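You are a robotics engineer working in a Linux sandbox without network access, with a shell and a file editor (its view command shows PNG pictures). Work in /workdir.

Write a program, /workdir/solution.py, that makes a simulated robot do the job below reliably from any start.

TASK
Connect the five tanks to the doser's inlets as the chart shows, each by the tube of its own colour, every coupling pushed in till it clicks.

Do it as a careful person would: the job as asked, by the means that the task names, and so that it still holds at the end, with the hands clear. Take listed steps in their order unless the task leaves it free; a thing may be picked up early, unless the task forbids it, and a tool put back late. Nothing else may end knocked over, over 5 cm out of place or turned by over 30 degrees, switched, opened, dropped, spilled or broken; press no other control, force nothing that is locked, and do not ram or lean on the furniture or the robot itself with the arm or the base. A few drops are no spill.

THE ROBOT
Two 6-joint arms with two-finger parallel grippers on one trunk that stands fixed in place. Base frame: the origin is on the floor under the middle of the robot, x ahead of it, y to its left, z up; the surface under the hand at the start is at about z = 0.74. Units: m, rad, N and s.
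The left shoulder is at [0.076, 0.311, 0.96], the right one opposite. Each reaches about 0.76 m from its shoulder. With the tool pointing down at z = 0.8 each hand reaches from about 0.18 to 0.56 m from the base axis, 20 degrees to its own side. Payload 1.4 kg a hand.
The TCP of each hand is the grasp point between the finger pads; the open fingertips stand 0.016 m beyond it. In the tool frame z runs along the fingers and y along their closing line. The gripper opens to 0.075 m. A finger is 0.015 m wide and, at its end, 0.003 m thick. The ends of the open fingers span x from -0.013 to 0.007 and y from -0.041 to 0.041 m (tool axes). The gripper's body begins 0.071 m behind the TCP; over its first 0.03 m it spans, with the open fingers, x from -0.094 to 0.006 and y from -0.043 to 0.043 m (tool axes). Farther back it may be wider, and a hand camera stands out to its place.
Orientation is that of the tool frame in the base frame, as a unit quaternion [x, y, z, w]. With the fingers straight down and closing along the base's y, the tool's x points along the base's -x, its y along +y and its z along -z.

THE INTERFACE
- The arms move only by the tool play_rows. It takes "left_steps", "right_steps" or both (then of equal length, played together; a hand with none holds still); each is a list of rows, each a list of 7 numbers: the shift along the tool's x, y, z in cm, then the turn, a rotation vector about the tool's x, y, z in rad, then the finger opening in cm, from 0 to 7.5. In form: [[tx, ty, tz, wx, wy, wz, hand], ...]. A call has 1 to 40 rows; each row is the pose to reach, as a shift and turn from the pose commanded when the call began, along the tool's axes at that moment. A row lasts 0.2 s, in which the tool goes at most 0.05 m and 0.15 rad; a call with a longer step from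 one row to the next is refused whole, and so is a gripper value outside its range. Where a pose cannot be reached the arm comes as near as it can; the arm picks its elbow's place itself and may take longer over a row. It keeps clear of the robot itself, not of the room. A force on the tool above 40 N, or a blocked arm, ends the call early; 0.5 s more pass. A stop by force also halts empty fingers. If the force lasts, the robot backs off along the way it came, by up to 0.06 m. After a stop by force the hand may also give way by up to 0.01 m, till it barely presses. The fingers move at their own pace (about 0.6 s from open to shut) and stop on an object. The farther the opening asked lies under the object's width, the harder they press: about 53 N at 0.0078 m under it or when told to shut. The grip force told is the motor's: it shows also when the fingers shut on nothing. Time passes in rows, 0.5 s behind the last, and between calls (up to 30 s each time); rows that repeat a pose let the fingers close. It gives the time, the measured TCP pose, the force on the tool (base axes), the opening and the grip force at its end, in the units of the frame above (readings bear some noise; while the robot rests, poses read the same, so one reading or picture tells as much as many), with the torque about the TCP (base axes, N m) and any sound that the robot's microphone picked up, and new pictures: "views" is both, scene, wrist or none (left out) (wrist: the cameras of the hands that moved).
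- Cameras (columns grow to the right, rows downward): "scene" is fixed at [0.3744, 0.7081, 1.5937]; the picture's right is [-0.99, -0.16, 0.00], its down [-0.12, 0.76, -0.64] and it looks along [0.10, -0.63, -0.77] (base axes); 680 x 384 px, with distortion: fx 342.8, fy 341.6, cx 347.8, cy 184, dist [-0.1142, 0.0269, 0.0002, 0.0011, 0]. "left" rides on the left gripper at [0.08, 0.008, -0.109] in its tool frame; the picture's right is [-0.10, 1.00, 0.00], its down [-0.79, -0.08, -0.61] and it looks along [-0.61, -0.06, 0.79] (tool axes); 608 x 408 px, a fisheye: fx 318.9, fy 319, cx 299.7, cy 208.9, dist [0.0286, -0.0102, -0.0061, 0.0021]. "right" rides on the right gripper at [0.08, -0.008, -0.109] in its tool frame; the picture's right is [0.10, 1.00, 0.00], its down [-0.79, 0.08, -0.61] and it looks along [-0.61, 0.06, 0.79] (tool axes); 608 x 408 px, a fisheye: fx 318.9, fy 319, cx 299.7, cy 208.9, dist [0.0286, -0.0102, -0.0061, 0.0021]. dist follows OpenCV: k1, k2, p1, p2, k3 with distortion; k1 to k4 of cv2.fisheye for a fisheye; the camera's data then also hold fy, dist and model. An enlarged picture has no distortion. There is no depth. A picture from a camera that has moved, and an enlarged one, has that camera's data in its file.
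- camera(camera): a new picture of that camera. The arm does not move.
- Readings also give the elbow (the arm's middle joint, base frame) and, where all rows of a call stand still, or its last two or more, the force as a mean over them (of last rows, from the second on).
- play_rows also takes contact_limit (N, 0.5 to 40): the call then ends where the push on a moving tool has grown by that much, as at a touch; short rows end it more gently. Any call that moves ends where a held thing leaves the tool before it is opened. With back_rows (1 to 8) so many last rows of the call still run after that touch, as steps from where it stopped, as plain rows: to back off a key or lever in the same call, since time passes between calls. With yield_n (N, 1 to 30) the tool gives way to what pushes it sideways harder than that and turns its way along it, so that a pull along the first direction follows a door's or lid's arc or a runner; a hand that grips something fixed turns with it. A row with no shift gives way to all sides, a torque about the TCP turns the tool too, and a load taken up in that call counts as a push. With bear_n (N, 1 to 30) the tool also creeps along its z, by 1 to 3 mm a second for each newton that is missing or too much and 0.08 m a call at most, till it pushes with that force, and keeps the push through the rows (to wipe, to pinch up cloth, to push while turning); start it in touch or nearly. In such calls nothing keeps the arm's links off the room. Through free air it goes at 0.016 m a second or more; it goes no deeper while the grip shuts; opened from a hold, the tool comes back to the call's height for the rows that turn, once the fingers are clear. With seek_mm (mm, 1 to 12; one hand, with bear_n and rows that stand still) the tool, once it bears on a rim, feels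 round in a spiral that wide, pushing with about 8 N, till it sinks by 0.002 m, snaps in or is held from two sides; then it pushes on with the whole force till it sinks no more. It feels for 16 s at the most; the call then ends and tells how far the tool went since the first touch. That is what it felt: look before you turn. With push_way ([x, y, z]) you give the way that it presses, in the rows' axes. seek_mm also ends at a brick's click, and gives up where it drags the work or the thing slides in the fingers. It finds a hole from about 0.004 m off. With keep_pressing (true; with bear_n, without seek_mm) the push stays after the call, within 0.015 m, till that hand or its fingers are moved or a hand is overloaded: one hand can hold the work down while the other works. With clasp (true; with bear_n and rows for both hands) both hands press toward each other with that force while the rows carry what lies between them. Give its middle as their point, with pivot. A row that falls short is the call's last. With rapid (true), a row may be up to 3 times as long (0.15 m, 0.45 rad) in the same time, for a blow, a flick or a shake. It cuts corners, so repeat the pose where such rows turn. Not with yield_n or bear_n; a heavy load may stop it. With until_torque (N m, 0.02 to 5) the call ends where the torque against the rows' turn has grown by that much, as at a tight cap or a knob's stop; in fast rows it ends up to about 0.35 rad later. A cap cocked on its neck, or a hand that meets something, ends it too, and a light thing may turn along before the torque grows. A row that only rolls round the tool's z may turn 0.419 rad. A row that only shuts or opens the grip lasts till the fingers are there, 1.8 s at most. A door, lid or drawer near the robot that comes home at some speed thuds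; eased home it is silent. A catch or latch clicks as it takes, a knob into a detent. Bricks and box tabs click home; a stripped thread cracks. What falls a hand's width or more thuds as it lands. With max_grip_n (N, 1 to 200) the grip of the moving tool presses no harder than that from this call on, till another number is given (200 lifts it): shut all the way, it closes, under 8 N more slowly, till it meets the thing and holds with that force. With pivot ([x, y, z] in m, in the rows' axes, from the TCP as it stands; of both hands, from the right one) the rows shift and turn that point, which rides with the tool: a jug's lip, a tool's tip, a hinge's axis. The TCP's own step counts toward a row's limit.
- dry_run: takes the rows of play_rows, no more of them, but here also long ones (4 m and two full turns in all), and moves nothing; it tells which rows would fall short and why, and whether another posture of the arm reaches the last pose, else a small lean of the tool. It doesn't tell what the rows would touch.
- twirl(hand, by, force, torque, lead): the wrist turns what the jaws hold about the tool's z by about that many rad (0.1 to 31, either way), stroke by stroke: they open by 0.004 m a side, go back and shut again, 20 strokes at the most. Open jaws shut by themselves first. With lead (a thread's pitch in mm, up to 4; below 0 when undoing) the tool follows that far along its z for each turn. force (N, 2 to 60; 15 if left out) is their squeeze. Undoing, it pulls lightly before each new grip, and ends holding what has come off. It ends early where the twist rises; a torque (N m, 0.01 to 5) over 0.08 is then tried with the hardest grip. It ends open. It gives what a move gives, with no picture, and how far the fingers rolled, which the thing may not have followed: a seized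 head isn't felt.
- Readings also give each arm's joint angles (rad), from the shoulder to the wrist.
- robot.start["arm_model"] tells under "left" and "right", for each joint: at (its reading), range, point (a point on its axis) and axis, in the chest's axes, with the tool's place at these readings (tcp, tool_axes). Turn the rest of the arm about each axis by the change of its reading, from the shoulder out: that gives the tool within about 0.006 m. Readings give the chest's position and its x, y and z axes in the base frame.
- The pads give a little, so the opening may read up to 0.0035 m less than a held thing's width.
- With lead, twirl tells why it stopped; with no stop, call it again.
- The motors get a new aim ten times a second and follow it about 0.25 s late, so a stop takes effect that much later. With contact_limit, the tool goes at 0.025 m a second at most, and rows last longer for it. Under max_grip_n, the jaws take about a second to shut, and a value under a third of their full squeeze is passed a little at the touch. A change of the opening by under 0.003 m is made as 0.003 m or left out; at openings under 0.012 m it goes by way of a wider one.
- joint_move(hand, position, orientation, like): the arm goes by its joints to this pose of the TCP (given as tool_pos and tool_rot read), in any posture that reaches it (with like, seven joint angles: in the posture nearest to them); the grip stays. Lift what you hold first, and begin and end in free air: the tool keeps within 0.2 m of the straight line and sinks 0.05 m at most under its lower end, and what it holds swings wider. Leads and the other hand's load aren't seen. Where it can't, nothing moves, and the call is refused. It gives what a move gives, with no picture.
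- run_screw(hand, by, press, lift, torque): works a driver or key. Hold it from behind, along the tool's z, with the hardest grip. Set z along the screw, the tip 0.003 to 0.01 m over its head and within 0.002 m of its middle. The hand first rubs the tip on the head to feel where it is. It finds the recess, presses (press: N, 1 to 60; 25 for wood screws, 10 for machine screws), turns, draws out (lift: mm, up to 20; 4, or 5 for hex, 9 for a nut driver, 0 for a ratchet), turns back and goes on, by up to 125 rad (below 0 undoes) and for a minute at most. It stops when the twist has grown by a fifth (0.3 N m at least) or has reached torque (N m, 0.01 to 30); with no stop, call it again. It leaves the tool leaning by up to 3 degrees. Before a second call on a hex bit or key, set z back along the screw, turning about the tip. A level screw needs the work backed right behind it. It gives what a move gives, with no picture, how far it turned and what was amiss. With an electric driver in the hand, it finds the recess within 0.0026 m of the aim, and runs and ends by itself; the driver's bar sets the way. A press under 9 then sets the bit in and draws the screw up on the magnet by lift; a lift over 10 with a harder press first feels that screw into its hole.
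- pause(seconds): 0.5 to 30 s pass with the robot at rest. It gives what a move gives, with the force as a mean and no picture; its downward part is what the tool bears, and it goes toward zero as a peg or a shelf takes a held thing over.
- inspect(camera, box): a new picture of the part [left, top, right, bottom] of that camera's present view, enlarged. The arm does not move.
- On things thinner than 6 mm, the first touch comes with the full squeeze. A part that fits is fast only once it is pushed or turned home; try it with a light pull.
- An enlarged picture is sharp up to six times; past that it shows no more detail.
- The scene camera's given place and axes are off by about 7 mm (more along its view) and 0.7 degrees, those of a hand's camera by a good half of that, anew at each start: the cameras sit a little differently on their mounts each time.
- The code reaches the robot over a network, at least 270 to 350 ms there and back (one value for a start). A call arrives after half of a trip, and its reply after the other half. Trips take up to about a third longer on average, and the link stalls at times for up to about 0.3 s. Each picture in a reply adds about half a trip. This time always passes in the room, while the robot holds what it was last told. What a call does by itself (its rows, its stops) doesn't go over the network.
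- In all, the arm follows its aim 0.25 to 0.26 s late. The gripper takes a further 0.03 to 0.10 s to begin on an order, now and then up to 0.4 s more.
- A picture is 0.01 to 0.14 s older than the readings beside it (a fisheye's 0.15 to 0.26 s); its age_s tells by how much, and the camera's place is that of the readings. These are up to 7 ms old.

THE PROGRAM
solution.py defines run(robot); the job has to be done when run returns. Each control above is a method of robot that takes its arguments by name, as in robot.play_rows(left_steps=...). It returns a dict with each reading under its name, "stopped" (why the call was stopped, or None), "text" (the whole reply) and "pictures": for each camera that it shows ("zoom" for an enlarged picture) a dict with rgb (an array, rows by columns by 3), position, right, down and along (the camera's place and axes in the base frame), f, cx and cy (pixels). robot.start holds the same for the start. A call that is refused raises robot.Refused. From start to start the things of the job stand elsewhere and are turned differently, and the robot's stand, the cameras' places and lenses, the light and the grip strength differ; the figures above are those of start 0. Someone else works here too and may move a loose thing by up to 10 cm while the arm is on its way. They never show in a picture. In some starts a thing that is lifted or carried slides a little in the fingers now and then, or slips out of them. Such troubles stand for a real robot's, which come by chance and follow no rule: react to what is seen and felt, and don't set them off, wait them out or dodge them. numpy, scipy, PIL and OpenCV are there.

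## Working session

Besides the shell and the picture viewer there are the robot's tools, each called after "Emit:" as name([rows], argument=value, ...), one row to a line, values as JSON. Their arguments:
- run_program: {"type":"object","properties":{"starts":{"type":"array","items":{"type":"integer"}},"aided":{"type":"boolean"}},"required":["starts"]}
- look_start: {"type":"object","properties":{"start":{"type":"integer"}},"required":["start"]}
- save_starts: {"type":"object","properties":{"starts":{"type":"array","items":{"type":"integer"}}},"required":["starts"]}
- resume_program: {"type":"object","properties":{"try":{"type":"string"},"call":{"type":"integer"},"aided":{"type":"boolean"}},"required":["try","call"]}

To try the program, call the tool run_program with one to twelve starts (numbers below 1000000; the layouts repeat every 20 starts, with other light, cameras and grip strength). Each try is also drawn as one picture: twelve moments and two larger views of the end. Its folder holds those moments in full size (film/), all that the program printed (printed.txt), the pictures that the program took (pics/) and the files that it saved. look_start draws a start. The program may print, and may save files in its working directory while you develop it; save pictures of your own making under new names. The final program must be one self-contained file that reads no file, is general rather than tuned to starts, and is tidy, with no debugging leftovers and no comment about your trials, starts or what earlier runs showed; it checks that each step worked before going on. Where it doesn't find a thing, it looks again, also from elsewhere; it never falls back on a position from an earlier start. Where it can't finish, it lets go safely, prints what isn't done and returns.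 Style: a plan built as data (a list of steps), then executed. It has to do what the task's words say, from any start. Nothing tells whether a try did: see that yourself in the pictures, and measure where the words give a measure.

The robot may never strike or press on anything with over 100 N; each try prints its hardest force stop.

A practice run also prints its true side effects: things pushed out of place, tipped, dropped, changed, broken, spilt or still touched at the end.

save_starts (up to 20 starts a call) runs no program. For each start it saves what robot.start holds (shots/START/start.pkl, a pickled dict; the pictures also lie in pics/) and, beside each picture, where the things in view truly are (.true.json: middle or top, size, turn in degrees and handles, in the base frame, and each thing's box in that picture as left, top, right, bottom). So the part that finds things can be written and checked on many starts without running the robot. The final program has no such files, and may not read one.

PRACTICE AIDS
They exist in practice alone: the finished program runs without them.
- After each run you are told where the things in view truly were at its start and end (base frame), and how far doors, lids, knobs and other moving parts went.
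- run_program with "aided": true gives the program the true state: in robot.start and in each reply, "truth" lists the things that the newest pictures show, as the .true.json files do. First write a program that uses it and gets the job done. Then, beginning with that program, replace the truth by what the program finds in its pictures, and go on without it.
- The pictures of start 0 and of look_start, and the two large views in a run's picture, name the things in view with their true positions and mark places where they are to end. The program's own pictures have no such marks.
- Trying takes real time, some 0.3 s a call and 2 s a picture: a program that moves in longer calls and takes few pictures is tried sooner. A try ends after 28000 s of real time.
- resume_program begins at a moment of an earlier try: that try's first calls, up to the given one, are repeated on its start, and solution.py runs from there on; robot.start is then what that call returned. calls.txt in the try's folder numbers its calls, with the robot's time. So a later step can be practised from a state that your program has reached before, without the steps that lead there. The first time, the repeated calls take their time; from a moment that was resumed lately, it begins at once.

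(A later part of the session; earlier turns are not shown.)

```bash
cd /workdir && cat src/h_job.py src/i_run.py
```

```text
# ----------------------------------------------------------------- the job

class Job:
    """The steps of the job. Each checks itself and raises Trouble if it did not work."""

    def __init__(self, robot):
        self.rig = Rig(robot)
        self.arms = self.rig.arms
        self.bench = self.digits = self.table = None
        self.failed, self.shifted, self.pushed = [], [], []

    @property
    def holding(self):
        return [arm for arm in self.arms if arm.held]

    def rise(self, arms, height, back=0.06):
        """Takes hands that are lower straight up, and at least that far from the panels."""
        goals = {arm: arm.pose() for arm in arms if arm.pose()[2] < height - 0.01}
        for pose in goals.values():
            pose[[0, 2]] = min(pose[0], self.bench.face - back), height
        if goals:
            self.rig.move({arm: arm.nearest(pose) for arm, pose in goals.items()})

    def travel(self, goals):
        """Brings empty hands to their poses by way of the free air over the tubes."""
        self.rise(goals, 0.88)
        above = {arm: pose.copy() for arm, pose in goals.items()}
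        for pose in above.values():
            pose[[0, 2]] = min(pose[0], self.bench.face - 0.10), max(pose[2], 0.88)
        self.rig.move({arm: arm.nearest(pose) for arm, pose in above.items()})
        self.rig.move(goals, 0.03)

    def parking(self, arm):
        return pose_of([self.bench.face - 0.14, np.clip(self.bench.middle, -0.05, 0.05) + arm.side * 0.4, 0.95])

    def find_sockets(self):
        self.bench, views = survey(self.rig)
        rack = self.bench.rows["rack"]
        shares = sum(label_colours(view, rack.sockets) for view in views if view.arm is self.arms[0])
        for number, index in zip(*linear_sum_assignment(-shares)):
            self.bench.numbers[list(COLOURS)[index], "rack"] = number
        self.digits = inlet_digits(self.bench.rows["doser"], views)

    def read_chart(self):
        arm, bench, numbers = self.arms[1], self.bench, {}
        middle = np.array([bench.face + 0.33, bench.middle, 1.0])
        for back, aside, height in CHART_VIEWS:
            self.rig.move({arm: arm.nearest(pose_of([bench.face - back, bench.middle + aside, height], 0, 60 * DEG))})
            for colour, shape in chart_lines(self.rig.zoom(arm, middle - 0.05 * Y, 0.5), middle).items():
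                if (self.digits @ shape).max() > 0.9:
                    numbers[colour, "doser"] = (self.digits @ shape).argmax()
            if len(set(numbers.values())) == len(COLOURS):
                return bench.numbers.update(numbers)
        raise Trouble("the chart could not be read")

    def map_table(self):
        self.rise(self.arms, 0.9)
        views = []
        for arm in self.arms:
            arm.opening = 0.075
        for shift in (0.11, -0.11):
            self.rig.move({arm: arm.nearest(pose_of([self.bench.face - 0.14, self.bench.middle + shift + arm.side * 0.22,
                                                     0.97], 0, -2 * DEG)) for arm in self.arms})
            views += self.rig.look(self.arms)
            views += [self.rig.zoom(arm, np.array([self.bench.face - 0.11, arm.pose()[1], TABLE]), 0.29) for arm in self.arms]
        self.table = TableMap(self.bench, views, self.table)

    def take(self, grasps, stray=0.02):
        """Aims each hand at its end, which may lie that far from where it is expected, and grips it."""
        rig, expected = self.rig, {arm: grasp.point for arm, grasp in grasps.items()}
        for arm, grasp in grasps.items():
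            arm.opening = grasp.opening
        self.travel({arm: grasps[arm].pose(HOVER) if arm in grasps else self.parking(arm)
                     for arm in self.arms if not arm.held})
        for size, height in ((0.05 + 2 * stray, HOVER), (0.07, 0.02)):
            for arm, grasp in grasps.items():
                self.failed.append(expected[arm])
                sight = sight_tube if grasp.reach else sight_sleeve
                grasp.point, grasp.yaw = sight(rig.zoom(arm, grasp.point, size), grasp.colour, grasp.point, grasp.yaw, size)
                if np.linalg.norm(grasp.point - expected[arm]) > stray or grasp.clearance(arm, self.bench, 0) < -0.002:
                    raise Trouble(f"the {grasp.colour} tube has moved")
                self.failed.pop()
            rig.move({arm: grasp.pose(height) for arm, grasp in grasps.items()}, 0.02)
            rig.settle({arm: grasp.pose(height) for arm, grasp in grasps.items()}, 0.0015, 2)
        rig.lower({arm: grasp.pose() for arm, grasp in grasps.items()})
        rig.grip({arm: 0.0 for arm in grasps})
        for arm, grasp in grasps.items():
            arm.held = grasp
        if all(arm.holds for arm in grasps):
            rig.move({arm: grasp.pose(0.02) for arm, grasp in grasps.items()}, 0.015)
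        if missed := [arm for arm in grasps if not arm.holds]:
            self.failed += [expected[arm] for arm in missed]
            self.put_down({arm: grasp.pose() for arm, grasp in grasps.items()})
            raise Trouble(f"the {missed[0].name} hand missed its tube")

    def put_down(self, poses):
        """Lowers the held ends onto the table and lets go of them."""
        self.rig.lower(poses)
        self.rig.grip({arm: arm.held.opening + 0.002 for arm in poses})
        for arm in poses:
            arm.held = None
        self.rig.move({arm: pose + pose_of(HOVER * Z) for arm, pose in poses.items()}, 0.02)

    def check_hold(self):
        for arm in self.holding:
            if not arm.holds:
                raise Trouble(f"the {arm.name} hand has lost the {arm.held.colour} tube")

    def span(self):
        """The length of the tube between the two hands."""
        return TUBE_LENGTH - sum(arm.held.reach for arm in self.holding)

    def shift(self, arm, point, yaw, height):
        """Draws or swings the held end to another place, that high over the table."""
        start = arm.held.pose(height)
        goal = carrying(arm, self.bench, np.r_[(point - arm.held.reach * heading(yaw))[:2], arm.held.point[2]], yaw)
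        self.rig.move({arm: start}, 0.015)
        self.rig.move({arm: goal + pose_of(height * Z)}, 0.012)
        self.put_down({arm: goal})

    def lay(self):
        """Lays the held tube straight, with its ends free and beside the loops."""
        for arm in self.holding:
            if arm.held.stem and arm.locate(arm.held.stem[0])[0] > self.bench.face - 0.015:
                self.rig.move({arm: arm.pose() - pose_of(0.04 * X)}, 0.01)
        places = {arm: laying_place(arm, self.table) for arm in self.holding}
        poses = {arm: carrying(arm, self.bench, place, arm.side * 90 * DEG) for arm, place in places.items()}
        self.rise(self.holding, TABLE + 0.15, 0.0)
        for height in (0.15, 0.03):
            self.rig.move({arm: pose + pose_of(height * Z) for arm, pose in poses.items()}, 0.015)
        self.put_down(poses)

    def lift(self):
        """Draws the tube out from under the loops and takes it up, so that whatever lies on it slides off."""
        if len(self.holding) == 1:
            return self.rise(self.holding, 0.86)
        middle = np.mean([arm.held.point[1] for arm in self.holding])
        for back, height, share, yaw in LIFT:
            self.rig.move({arm: carrying(arm, self.bench, np.array([min(arm.held.point[0], self.bench.face - back),
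                                                                    middle + arm.side * share * self.span() / 2, height]),
                                         arm.side * yaw * DEG) for arm in self.holding}, 0.02)
            self.check_hold()

    def regrasp(self, arm):
        """Puts one end down, with the other hand following, and takes its sleeve ready for plugging."""
        rig, other = self.rig, self.rig.other(arm)
        down, again = resting_place(arm, self.table)
        for height in (0.15, 0.03):
            goals = {arm: down.pose(height)}
            if other.held:
                point = down.point - 0.92 * self.span() * heading(down.yaw)
                goals[other] = carrying(other, self.bench, np.r_[point[:2], TABLE + 0.08 + 0.6 * height],
                                        down.yaw - arm.side * np.pi)
            rig.move(goals, 0.025)
        self.check_hold()
        self.put_down({arm: down.pose()})
        self.take({arm: again}, 0.06)

    def ready(self, arm, colour, back, height):
        """The pose that holds the stem's tip that far before its socket and that high over it."""
        row = self.bench.rows[ROW_OF[arm.name]]
        point = self.bench.socket(colour, row.kind) - back * row.inward + height * Z
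        return placing(HELD, point - (SLEEVE_HALF + STEM) * row.inward, row.yaw, PLUG_TILT)

    def present(self):
        """Turns both ends to their sockets, high enough for the loop to clear the table, and looks how they are held."""
        goals = {arm: arm.pose() for arm in self.holding}
        for pose in goals.values():
            pose[2] = max(pose[2], 0.90)
        self.rig.move({arm: arm.nearest(pose) for arm, pose in goals.items()}, 0.025)
        for height in (0.15, 0.0):
            self.rig.move({arm: self.ready(arm, arm.held.colour, 0.03, height) for arm in self.holding}, 0.025)
            self.check_hold()
        for arm in self.holding:
            arm.held.stem = sight_stem(self.rig.zoom(arm, arm.locate(HELD), 0.055), arm.held.colour)
            if (arm.held.stem[0] - HELD) @ AHEAD < SLEEVE_HALF + STEM - 0.0055:
                raise Trouble(f"the {arm.name} fingers would meet the face before the coupling is home")

    def press(self, arm, tip, point, tilt, forces, afresh):
        """Presses the stem's tip at a point with one force after another; afresh, it first draws back and comes in
        straight. Each joint is commanded as far beyond its place as friction and the force hold it back."""
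        row = self.bench.rows[ROW_OF[arm.name]]
        goal = arm.solve(placing(tip, point, row.yaw, tilt), arm.q)
        slope = arm.jacobian(goal, point)
        advance, bend = np.linalg.solve(slope, np.r_[row.inward, 0, 0, 0]), slope[:3].T @ row.inward / STIFFNESS
        lead = 0.7 * FRICTION * np.where(advance < 0, -1, 1)
        stops = [goal + lead + bend * force for force in forces]
        if afresh:
            stops[:0] = [goal - 0.013 * advance - 2 * lead] * 2 + list(goal + lead - np.outer([9, 6, 3, 0, 0], advance) / 1000)
        return "snap" in self.rig.run({arm: stops})["text"]

    def aim(self, arm):
        """Touches the face under the hole, where the camera sees over the sleeve. Gives the hole at the depth at
        which the stem's tip meets the face, that tip in the tool frame, the tilt that holds the stem level, and how
        far from its aim the tip comes to rest."""
        rig, colour, row = self.rig, arm.held.colour, self.bench.rows[ROW_OF[arm.name]]
        socket = self.bench.socket(colour, row.kind)
        (tip, tilt), dip, drift = arm.held.stem, DIP, np.zeros(3)
        for _ in range(7):
            point = socket + row.give * row.inward - dip * Z
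            self.press(arm, tip, point - drift, tilt, TOUCH, True)
            miss = arm.locate(tip) - point
            deeper = miss @ row.inward
            drift += 0.7 * (miss - deeper * row.inward)
            if miss[2] < 0.003:
                row.give += deeper
                if abs(deeper) < 0.002:
                    view = rig.zoom(arm, socket - dip * Z / 2, 0.06)
                    hole = sight_hole(view, row, socket + row.give * row.inward)
                    if hole is not None:
                        return hole, *sight_stem(view, colour), drift
                    dip += 0.004
        raise Trouble(f"the {colour} hole in the {row.kind} is not found")

    def thrust(self, arm, tip, tilt, home, hole):
        """Pushes a stem that has found its hole till it clicks."""
        row = self.bench.rows[ROW_OF[arm.name]]
        for force, depth, rock in THRUSTS:
            if (arm.locate(tip) - hole) @ row.inward < depth:
                break
            if self.press(arm, tip, home, np.clip(tilt + rock * DEG, *TILTS), [0, TOUCH[-1], force, force, force, 0], False):
                return True
        return False

    def plug(self, arm):
        """Gets the stem into its hole, each touch making up for the miss of the one before, and pushes it home."""
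        colour, row = arm.held.colour, self.bench.rows[ROW_OF[arm.name]]
        hole, tip, tilt, drift = self.aim(arm)
        aim, jams = hole + 0.002 * row.inward - drift, 0
        for offset in SEARCH @ [row.leftward, Z]:
            clicked = self.press(arm, tip, aim + offset, tilt, TOUCH, True)
            home, miss = aim + offset + 0.011 * row.inward, hole + offset - arm.locate(tip)
            if clicked or self.thrust(arm, tip, tilt, home, hole):
                self.bench.plugged.add((colour, row.kind))
                self.press(arm, tip, home, np.clip(arm.pose()[4], *TILTS), [TOUCH[-1], 20, 20, 0, 0], False)
                return self.let_go(arm)
            self.check_hold()
            jams += (arm.locate(tip) - hole) @ row.inward > 0.005
            if jams > 2:
                break
            aim = aim + 0.7 * (miss - row.inward * (miss @ row.inward))
        raise Trouble(f"the {colour} coupling did not click into the {row.kind}")

    def let_go(self, arm):
        self.rig.grip({arm: 0.026})
        arm.held = None
        away = arm.pose()
        away[:3] -= 0.05 * axes_of(away)[:, 2] - 0.02 * Z
        self.rig.move({arm: away}, 0.015)

    def check_couplings(self):
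        """Looks at every coupling from above; gives the steps for those that have been drawn out of their sockets."""
        steps = []
        for arm in self.arms:
            row, other, gaps = self.bench.rows[ROW_OF[arm.name]], self.rig.other(arm), {}
            for aside in (0.0, 0.06 * arm.side):
                if unseen := [colour for colour in COLOURS if gaps.get(colour) is None]:
                    above = pose_of([self.bench.face - 0.03, row.middle[1] + aside, 0.97], 0, 20 * DEG)
                    self.travel({arm: arm.nearest(above), other: self.parking(other)})
                    for colour in unseen:
                        socket = self.bench.socket(colour, row.kind)
                        gaps[colour] = sight_gap(self.rig.zoom(arm, socket - 0.02 * row.inward, 0.08), colour, row, socket)
            usual = np.median([gap for gap in gaps.values() if gap is not None] or 0)
            for colour, gap in gaps.items():
                if gap is None:
                    self.bench.plugged.discard((colour, row.kind))
                elif gap - usual > 0.0016 and self.pushed.count((arm, colour)) < 2:
                    steps.append(("push_home", arm, colour, gap - usual))
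        if steps or len(self.bench.connected) < len(COLOURS):
            return steps + PLAN[2:-1]

    def push_home(self, arm, colour, gap):
        """Grips a coupling that sits loose in its socket and pushes it in."""
        rig, row = self.rig, self.bench.rows[ROW_OF[arm.name]]
        self.pushed.append((arm, colour))
        arm.opening, pose = 0.03, self.ready(arm, colour, gap - STEM + 0.002, 0.0)
        self.travel({arm: pose + pose_of([-0.02, 0, 0.04]), rig.other(arm): self.parking(rig.other(arm))})
        rig.move({arm: pose}, 0.01)
        rig.settle({arm: pose})
        rig.grip({arm: 0.0})
        tip = HELD + (SLEEVE_HALF + STEM) * AHEAD
        if arm.width > SLEEVE_RADIUS:
            self.thrust(arm, tip, PLUG_TILT, arm.locate(tip) + gap * row.inward, arm.locate(tip) - STEM * row.inward)
        self.let_go(arm)

    def park(self):
        self.travel({arm: self.parking(arm) for arm in self.arms})

    def recover(self):
        """The steps that lead on after a setback."""
        for arm in self.holding:
            if not arm.holds:
                arm.held = replace(arm.held, reach=0.025, stem=None) if arm.width > 0.002 else None
        if self.digits is None:
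            return list(PLAN)
        if len(self.bench.numbers) < 2 * len(COLOURS):
            return PLAN[1:]
        return [("lay",)] * bool(self.holding) + PLAN[2:]

    def give_up(self):
        """Lets go of the tube where it does no harm, takes the hands away and tells what is not done."""
        self.recover()
        with suppress(Trouble):
            if self.holding:
                self.lay()
        with suppress(Trouble):
            self.rig.grip({arm: 0.03 for arm in self.arms})
            if self.bench:
                self.park()
        print("Not done:", ", ".join(f"the {colour} tube at the {kind}" for colour in COLOURS for kind in PITCH
                                     if not self.bench or (colour, kind) not in self.bench.plugged) or "the last check")

    def plan_shift(self, cost, hard):
        """The steps that untwist two tubes or get an end into the open, if that is worth it."""
        options = []
        for arm, tube in itertools.product(self.arms, self.table.tubes.values()):
            count = self.shifted.count((arm, tube.colour))
            if grasp := cost > 1.2 and count < 3 and len(tube.loose) == 2 and best_grasp(arm, tube, self.table, self.failed, False):
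                after, point, yaw = best_shift(arm, grasp, self.table, hard)
                height = np.clip(tube.free(arm.side) / 4000, 0.02, 0.05) + 0.35 * grasp.reach
                gain = (cost - after) * (0.6 if grasp.reach else 1) - 0.2 * grasp.cost - count
                options.append((gain, [("take", {arm: grasp}), ("shift", arm, point, yaw, height)]))
        gain, steps = max(options, key=lambda option: option[0], default=(0, None))
        if gain > 0.7:
            self.shifted += [(arm, grasp.colour) for arm, grasp in steps[0][1].items()]
            return steps

    def plan_connection(self, grasps):
        """The steps that connect a tube."""
        if not all(grasps.values()):
            raise Trouble("no tube can be taken")
        return [("take", grasps), ("lift",), *[("regrasp", arm) for arm in grasps if not grasps[arm].tilt],
                ("present",), *[("plug", arm) for arm in grasps]]

    def choose(self):
        """The steps for the next tube."""
        lines = {colour: tube.line for colour, tube in self.table.tubes.items()}
        covers = [(upper, lower) for upper, lower, _ in self.table.covers]
        if len(self.bench.connected) == len(COLOURS):
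            return []
        if not lines:
            raise Trouble("no loose tube is seen")
        if begun := {colour: lines[colour] for colour, _ in self.bench.plugged if colour in lines}:
            lines, covers = begun, []
        grasps, hard = {}, []
        while True:
            (first, *_), cost = best_order(self.bench, lines, covers, hard)
            if first in grasps:
                break
            tube = self.table.tubes[first]
            grasps[first] = {arm: best_grasp(arm, tube, self.table, self.failed, True) for arm in self.arms if arm.side in tube.loose}
            hard += [(first, tube.spot(arm.side, 0)[0], grasp.cost if grasp else 60)
                     for arm, grasp in grasps[first].items() if not grasp or grasp.cost > 5]
        steps = (not begun and self.plan_shift(cost, hard)) or self.plan_connection(grasps[first])
        return steps + [("map_table",), ("choose",)]


def run(robot):
    job, plan, setbacks = Job(robot), list(PLAN), 0
    while plan:
        name, *arguments = plan.pop(0)
        try:
            plan[:0] = getattr(job, name)(*arguments) or []
        except Trouble as trouble:
            print(f"Setback in {name}: {trouble}.")
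            setbacks += 1
            if setbacks > SETBACKS:
                return job.give_up()
            plan = job.recover()
    print("All five tubes are connected.")
```

```bash
cd /workdir && cat src/d_bench.py src/e_map.py src/g_grasp.py
```

```text
# --------------------------------------------------------------- the bench

class Bench:
    """The rack, the doser and the couplings that are plugged into them."""

    def __init__(self, rows):
        self.rows = rows
        self.face, self.middle, _ = np.mean([row.middle for row in rows.values()], 0)
        self.numbers = {}
        self.plugged = set()

    def socket(self, colour, kind):
        return self.rows[kind].sockets[self.numbers[colour, kind]]

    def boxes(self):
        """Each solid thing as its row and its least and greatest depth, side and height."""
        for kind, row in self.rows.items():
            for near, far, half, top in BODIES[kind]:
                yield row, np.array([near, -half, TABLE]), np.array([far, half, top])
        for colour, kind in self.plugged:
            row = self.rows[kind]
            socket = row.local(self.socket(colour, kind))
            yield row, socket - [0.055, SLEEVE_RADIUS, SLEEVE_RADIUS], socket + [0, SLEEVE_RADIUS, SLEEVE_RADIUS]

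    def encloses(self, colour, points, margin=1):
        """Which points the loop that this tube makes when connected runs round or, with a margin, close by."""
        left, right = (self.socket(colour, kind)[1] for kind in PITCH)
        back = self.face - points[..., 0]
        half = (left - right) / 2 * np.sqrt(1 - np.clip((back - 0.08) / 0.19, 0, 1) ** 2)
        return np.abs(points[..., 1] - (left + right) / 2) < half + margin * np.interp(back, (0.06, 0.10), (0.065, 0.008))

    def holds(self, point):
        """Whether an end may be put down there."""
        return 0.04 < self.face - point[0] < 0.185 and SIDE_LIMITS[0] < point[1] < self.middle + SIDE_LIMITS[1]

    @property
    def connected(self):
        return [colour for colour in COLOURS if all((colour, kind) in self.plugged for kind in PITCH)]

    def clearance(self, arm, pose, opening, margin):
        """How far the hand stays from solid things; below zero also where its joints lack that margin."""
        if not arm.reaches(pose, margin):
            return -1.0
        q = arm.solve(pose)
        points, reckoned = (hand_points(arm, frame, opening) for frame in (arm.frame(q), arm.chain(q)))
        least = (reckoned[:, 0] - np.interp(reckoned[:, 2], *TRUNK)).min()
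        for row, low, high in self.boxes():
            out = np.abs(row.local(points) - (low + high) / 2) - (high - low) / 2
            least = min(least, (np.linalg.norm(np.maximum(out, 0), axis=1) + np.minimum(out.max(1), 0)).min())
        return least

    def hides(self, eye, points):
        hidden = np.zeros(points.shape[:-1], bool)
        for row, low, high in itertools.islice(self.boxes(), sum(map(len, BODIES.values()))):
            start, ray = row.local(eye), row.local(points) - row.local(eye) + 1e-9
            cuts = (np.array([low - [0, 0.005, 0], high + 0.005]) - start)[:, None, None] / ray
            hidden |= cuts.min(0).max(-1) < np.minimum(cuts.max(0).min(-1), 1.001)
        return hidden


def hand_points(arm, frame, opening):
    """Points on the outside of the fingers, the gripper, the camera and the wrist's motor."""
    place, tool, axes, _ = frame
    sections = np.r_[np.linspace([0.016, -0.013, opening / 2 + 0.003], [-0.071, -0.094, 0.043], 10),
                     np.linspace([-0.085, -0.094, 0.043], [-0.14, -0.094, 0.043], 4)]
    local = [[x, side * half, z] for z, front, half in sections
             for x in np.linspace(front, 0.007, 5) for side in (-1, 0, 1)]
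    local += [arm.mount[0] + [0.012, side * 0.015, 0] for side in (-1, 0, 1)]
    wrist = place + tool @ [-0.044, 0, -0.1665]
    outward = axes[4] * np.sign(axes[4] @ (wrist - arm.point[0]))
    angles = np.arange(10) * np.pi / 5
    ring = 0.03 * (np.outer(np.cos(angles), tool[:, 2]) + np.outer(np.sin(angles), np.cross(outward, tool[:, 2])))
    return np.concatenate([place + np.array(local) @ tool.T, *[wrist + out * outward + ring for out in np.linspace(0, 0.1, 5)]])


def survey(rig):
    """Finds the two rows of sockets and calibrates the arms on them."""
    views, found = [], []

    def look_from(poses):
        rig.move({arm: arm.nearest(pose) for arm, pose in zip(rig.arms, poses)})
        for view in rig.look(rig.arms):
            views.append(view)
            found.extend((view, *row) for row in socket_rows(view, dark_spots(view)))

    rig.confirm(rig.arms)
    rig.grip({arm: 0.075 for arm in rig.arms})
    for x, y, z, tilt in SEARCH_VIEWS:
        look_from([pose_of([x, y + arm.side * 0.175, z], 0, tilt * DEG) for arm in rig.arms])
        if {kind for _, kind, _, _ in found} == set(PITCH):
            break
    else:
        raise Trouble("the rack and the doser were not both found")
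    middles = [np.median([places[2] for _, k, places, _ in found if k == kind], 0) for kind in PITCH]
    for spots in CALIBRATION_VIEWS:
        look_from([pose_of([middle[0] - back, middle[1] + y, z], yaw * DEG, tilt * DEG)
                   for middle, (back, y, z, yaw, tilt) in zip(middles, spots)])
    rows, miss = calibrate(rig.arms, views, found)
    if miss > 1.0:
        raise Trouble("the arms could not be calibrated")
    return Bench(rows), views


# --------------------------------------------------------------- the tubes

class Tube:
    """A tube as it lies: its line from the left sleeve to the right one, a point for each millimetre."""

    def __init__(self, colour, line, loose, breaks):
        self.colour, self.line, self.loose = colour, line, loose
        self.breaks = breaks  # each colour that hides this tube, and where it begins and ends to do so

    def place(self, side, point):
        """How many millimetres from one sleeve's middle the line passes the point."""
        return np.linalg.norm(self.line[::side] - point, axis=1).argmin()

    def free(self, side):
        """How many millimetres of this end have nothing lying on them."""
        return min((self.place(side, point) for _, *points in self.breaks for point in points), default=len(self.line))

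    def spot(self, side, reach):
        """The point that far from one sleeve's middle, and the yaw of the way to that end."""
        line, k = self.line[::side], int(reach * 1000)
        way = line[max(k - 12, 0)] - line[max(k + 12, 40)]
        return line[k].copy(), np.arctan2(way[1], way[0])


class TableMap:
    """The table from above, a cell for each millimetre, with the tubes that lie on it."""

    def __init__(self, bench, views, earlier=None):
        self.bench = bench
        self.corner = np.array([bench.face + 0.08, bench.middle + 0.56, TABLE + 0.005])
        points = grid(self.corner, -X, -Y, np.arange(320) / 1000, np.arange(1160) / 1000)
        self.rgb, best = np.zeros(points.shape, np.float32), np.zeros(points.shape[:2])
        for view in views:
            near = view.sees(points) * (1 + 0.3 * (view is not view.whole)) / np.linalg.norm(points - view.eye, axis=2)
            better = (near > best) & ~bench.hides(view.eye, points)
            self.rgb[better], best[better] = view.sample(points)[better], near[better]
        self.labels = colour_labels(self.rgb)
        self.tubes = {colour: tube for colour in COLOURS if (tube := self.trace(colour))}
        # Two colours can blend into a third, so a tube counts as lying on another only where it passes by.
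        self.covers = [(upper, lower, first) for lower, tube in self.tubes.items() for upper, first, last in tube.breaks
                       if self.passes(upper, first) or self.passes(upper, last)]
        # A crossing that a loop has come to hide is still there.
        self.covers += [(upper, lower, point) for upper, lower, point in (earlier.covers if earlier else ())
                        if self.passes(upper, point) and self.passes(lower, point)
                        and any(colour in bench.connected and np.linalg.norm(first - point) < 0.025
                                for colour, first, _ in self.tubes[lower].breaks)]

    def passes(self, colour, point):
        return colour in self.tubes and np.linalg.norm(self.tubes[colour].line - point, axis=1).min() < 0.008

    def points(self, cells):
        return self.corner - np.c_[cells, np.zeros(len(cells))] / 1000

    def cells(self, points):
        cells = np.round((self.corner - points)[..., :2] * 1000).astype(int)
        return np.clip(cells, 0, np.array(self.labels.shape) - 1)

    def sleeves(self, own, count):
        thick, found = cv2.GaussianBlur(own.astype(np.float32), (0, 0), 5), []
        while len(found) < count and thick.max() > 0.55:
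            row, column = np.unravel_index(thick.argmax(), thick.shape)
            near = np.argwhere(thick > 0.8 * thick.max())
            found.append(near[np.hypot(*(near - [row, column]).T) < 22].mean(0).round().astype(int))
            cv2.circle(thick, (int(column), int(row)), 35, 0, -1)
        return sorted(found, key=lambda cell: cell[1])

    def trace(self, colour):
        loose = [side for side, kind in ((1, "rack"), (-1, "doser")) if (colour, kind) not in self.bench.plugged]
        own = self.labels == list(COLOURS).index(colour)
        ends = self.sleeves(own, len(loose))
        if not loose or len(ends) < len(loose):
            return None
        if len(loose) == 1:
            fast = self.cells(self.bench.socket(colour, "doser" if loose == [1] else "rack") - 0.08 * X)
            ends = [ends[0], fast][::loose[0]]
        cost = np.where(self.labels >= 0, 5, 15) * (1 - cv2.GaussianBlur(own.astype(np.float32), (0, 0), 1.2)) + 1
        path = cheapest_path(cost, *ends)
        line = gaussian_filter1d(path.astype(float), 3, axis=0, mode="nearest")
        line[[0, -1]] = ends
        along = np.r_[0, np.linalg.norm(np.diff(line, axis=0), axis=1).cumsum()]
        line = np.transpose([np.interp(np.arange(along[-1]), along, part) for part in line.T])
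        return Tube(colour, self.points(line), loose, self.breaks(path[32:-32], own)) if len(line) > 200 else None

    def breaks(self, path, own):
        """The other colours that show where a tube's own colour is broken."""
        found, labels = [], self.labels[tuple(path.T)]
        for first, last in np.flatnonzero(np.diff(np.r_[True, own[tuple(path.T)], True])).reshape(-1, 2):
            counts = np.bincount(labels[first:last] + 1, minlength=6)[1:]
            found += [(colour, *self.points(path[[first, last - 1]])) for colour, count in zip(COLOURS, counts) if count > 1]
        return found

    def foreign(self, colour):
        """Points of all other tubes and their couplings."""
        mask = ((self.labels >= 0) & (self.labels != list(COLOURS).index(colour))).astype(np.uint8)
        mask = cv2.morphologyEx(mask, cv2.MORPH_OPEN, np.ones((2, 2), np.uint8))
        for tube in self.tubes.values():
            for side in tube.loose if tube.colour != colour else ():
                middle, yaw = tube.spot(side, 0)
                ends = self.cells(middle + np.outer([-SLEEVE_HALF - CONE, SLEEVE_HALF + STEM], heading(yaw)))
                cv2.line(mask, *ends[:, ::-1].tolist(), 1, 7)
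        return self.points(np.argwhere(mask))


def cheapest_path(cost, start, end):
    number = np.arange(cost.size).reshape(cost.shape)
    pairs = [(number[:, 1:], number[:, :-1], 1), (number[1:], number[:-1], 1),
             (number[1:, 1:], number[:-1, :-1], 2 ** 0.5), (number[1:, :-1], number[:-1, 1:], 2 ** 0.5)]
    one, other = (np.concatenate([pair[k].ravel() for pair in pairs]) for k in (0, 1))
    length = np.concatenate([np.full(pair[0].size, pair[2]) for pair in pairs])
    graph = coo_matrix((length * (cost.flat[one] + cost.flat[other]), (one, other)), (cost.size, cost.size))
    before = dijkstra(graph.tocsr(), False, number[tuple(end)], True)[1]
    path = [number[tuple(start)]]
    while before[path[-1]] >= 0:
        path.append(before[path[-1]])
    return np.transpose(np.unravel_index(path, cost.shape))


# ------------------------------------------------------------------ grasps

@dataclass
class Grasp:
    """A way to take one end of a tube from the table."""
    colour: str
    point: np.ndarray
    yaw: float
    reach: float = 0.0  # from the sleeve's middle along the tube
    flipped: bool = False  # the hand faces the tube's middle
    tilt: float = 0.0
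    lean: float = 0.0
    opening: float = 0.034
    cost: float = 0.0
    stem: tuple = None  # once seen in the hand: the stem's tip in the tool frame, and the tilt that holds it level

    @property
    def radius(self):
        return TUBE_RADIUS if self.reach else SLEEVE_RADIUS

    def pose(self, height=0.0):
        """The hand's pose with the open fingers that high over the table."""
        local = HELD if self.tilt else np.array([-0.002, 0, FINGERTIP - self.radius])
        yaw = (self.yaw + np.pi * self.flipped + np.pi) % (2 * np.pi) - np.pi
        pose = placing(local, self.point, yaw, self.tilt, self.lean)
        back = rot(Z * yaw) @ rot(X * self.lean) @ Z
        pose[:3] += back * (height + (self.opening / 2 + 0.003) * abs(np.tan(self.lean)))
        return pose

    def clearance(self, arm, bench, margin=0.12):
        """How far the hand stays from solid things on its way down; below zero if it cannot go there."""
        return min(bench.clearance(arm, self.pose(height), self.opening, margin) for height in (0, HOVER))


def side_gap(foreign, point, yaw, length=0.016):
    """How far to the side of a point the nearest foreign thing lies."""
    along, aside = ((foreign - point) @ rot(Z * yaw))[:, :2].T
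    return np.abs(aside[np.abs(along) < length]).min(initial=0.05)


def best_grasp(arm, tube, table, failed, to_plug):
    """The grasp of this hand's end with the most room, away from the spots where one has failed."""
    foreign, options = table.foreign(tube.colour), []
    for reach in (0.0, *np.arange(0.04, 0.21 if to_plug else 0.30, 0.01)):
        point, yaw = tube.spot(arm.side, reach)
        grasp = Grasp(tube.colour, point, yaw, reach)
        point[2] = TABLE + grasp.radius
        room = side_gap(foreign, point, yaw) - grasp.radius
        grasp.opening = 2 * (grasp.radius + np.clip(room / 2 - 0.0015, 0.0035, 0.009))
        grasp.cost = (15 * reach + (reach > 0) + 500 * max(0.012 - room, 0) + 1000 * max(0.006 - room, 0)
                      + 3 * sum(np.linalg.norm(point - spot) < 0.015 for spot in failed)
                      + (12 if reach else 3) * any(table.bench.encloses(colour, point, 0) for colour in table.bench.connected))
        for flipped, lean in itertools.product((False, True), (0, 10) if reach else (0, 10, 20)):
            away = -np.sign(np.sin(yaw)) * (-1 if flipped else 1)
            options.append(replace(grasp, flipped=flipped, lean=away * lean * DEG,
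                                   cost=grasp.cost + 0.4 * flipped + 0.05 * lean))
        if to_plug and not reach:
            options.append(replace(grasp, tilt=PLUG_TILT, cost=grasp.cost - 1))
    best = None
    for option in sorted(options, key=lambda option: option.cost):
        if best and option.cost >= best.cost:
            break
        clearance = option.clearance(arm, table.bench)
        option.cost += 200 * max(0.014 - clearance, 0)
        if clearance > 0.003 and not (best and best.cost < option.cost):
            best = option
    return best


def resting_place(arm, table):
    """A free spot where the held end can be put down and its sleeve taken again, ready for plugging."""
    bench, held, foreign, options = table.bench, arm.held, table.foreign(arm.held.colour), []
    for back, out, turn in itertools.product(np.arange(0.07, 0.185, 0.01), np.arange(0.2, 0.56, 0.02), (0, 12)):
        point = np.array([bench.face - back, bench.middle + arm.side * out, TABLE + SLEEVE_RADIUS])
        yaw = arm.side * (90 - turn) * DEG
        room = min(side_gap(foreign, point, yaw, 0.035), side_gap(foreign, point - held.reach * heading(yaw), yaw))
        cost = 200 * max(0.035 - room, 0) + 4 * out + 12 * abs(back - 0.12) + 0.04 * turn
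        if SIDE_LIMITS[0] < point[1] and point[1] - bench.middle < SIDE_LIMITS[1]:
            options.append((cost + 10 * max(0.34 - out, 0) * bool(bench.plugged), point, yaw))
    for _, point, yaw in sorted(options, key=lambda option: option[0]):
        again = Grasp(held.colour, point, yaw, tilt=PLUG_TILT)
        down = replace(held, point=point - held.reach * heading(yaw) + (held.radius - SLEEVE_RADIUS) * Z,
                       yaw=yaw, lean=0.0)
        inner = replace(again, point=point - 0.02 * heading(yaw), yaw=yaw + arm.side * 8 * DEG)
        if min(grasp.clearance(arm, bench) for grasp in (inner, again, down)) > 0.012:
            return down, again
    raise Trouble(f"there is no place to put the {held.colour} tube down")


def laying_place(arm, table):
    """A free spot for the held end, near its line, that none of the other tubes' loops will run round."""
    bench, held, foreign, options = table.bench, arm.held, table.foreign(arm.held.colour), []
    sockets = [bench.socket(colour, kind)[1] for colour in COLOURS if colour != held.colour for kind in PITCH]
    y, yaw = (min(sockets) + max(sockets)) / 2 + arm.side * (TUBE_LENGTH / 2 - 0.004), arm.side * 90 * DEG
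    for kind in PITCH:
        if (held.colour, kind) in bench.plugged:
            y = bench.socket(held.colour, kind)[1] + arm.side * (TUBE_LENGTH - 0.09)
    for back in np.arange(0.06, 0.186, 0.003):
        point = np.array([bench.face - back, y, TABLE + held.radius])
        room = min(side_gap(foreign, point, yaw, 0.03), side_gap(foreign, point - held.reach * heading(yaw), yaw))
        cost = 200 * max(0.026 - room, 0) + 12 * abs(point[0] - held.point[0]) + 60 * max(0.075 - back, back - 0.17, 0)
        options.append((cost, point - held.reach * heading(yaw)))
    return min(options, key=lambda option: option[0])[1]


def carrying(arm, bench, point, yaw):
    """The pose that holds the grasped point there with the end at that yaw, or as near to both as the arm can."""
    ways = itertools.product(np.arange(-90, 91, 10), np.arange(-6, 15), (0, 10, -10))
    for turn, shift, lean in sorted(ways, key=lambda way: abs(way[0]) + 12 * abs(way[1]) + 0.5 * abs(way[2])):
        pose = replace(arm.held, point=point + X * shift / 100, yaw=yaw + turn * DEG, lean=lean * DEG).pose()
        if bench.clearance(arm, pose, 2 * arm.held.radius, 0.08) > 0.012:
            return pose
    raise Trouble(f"the {arm.name} hand cannot carry its end to {point.round(2)}")
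```

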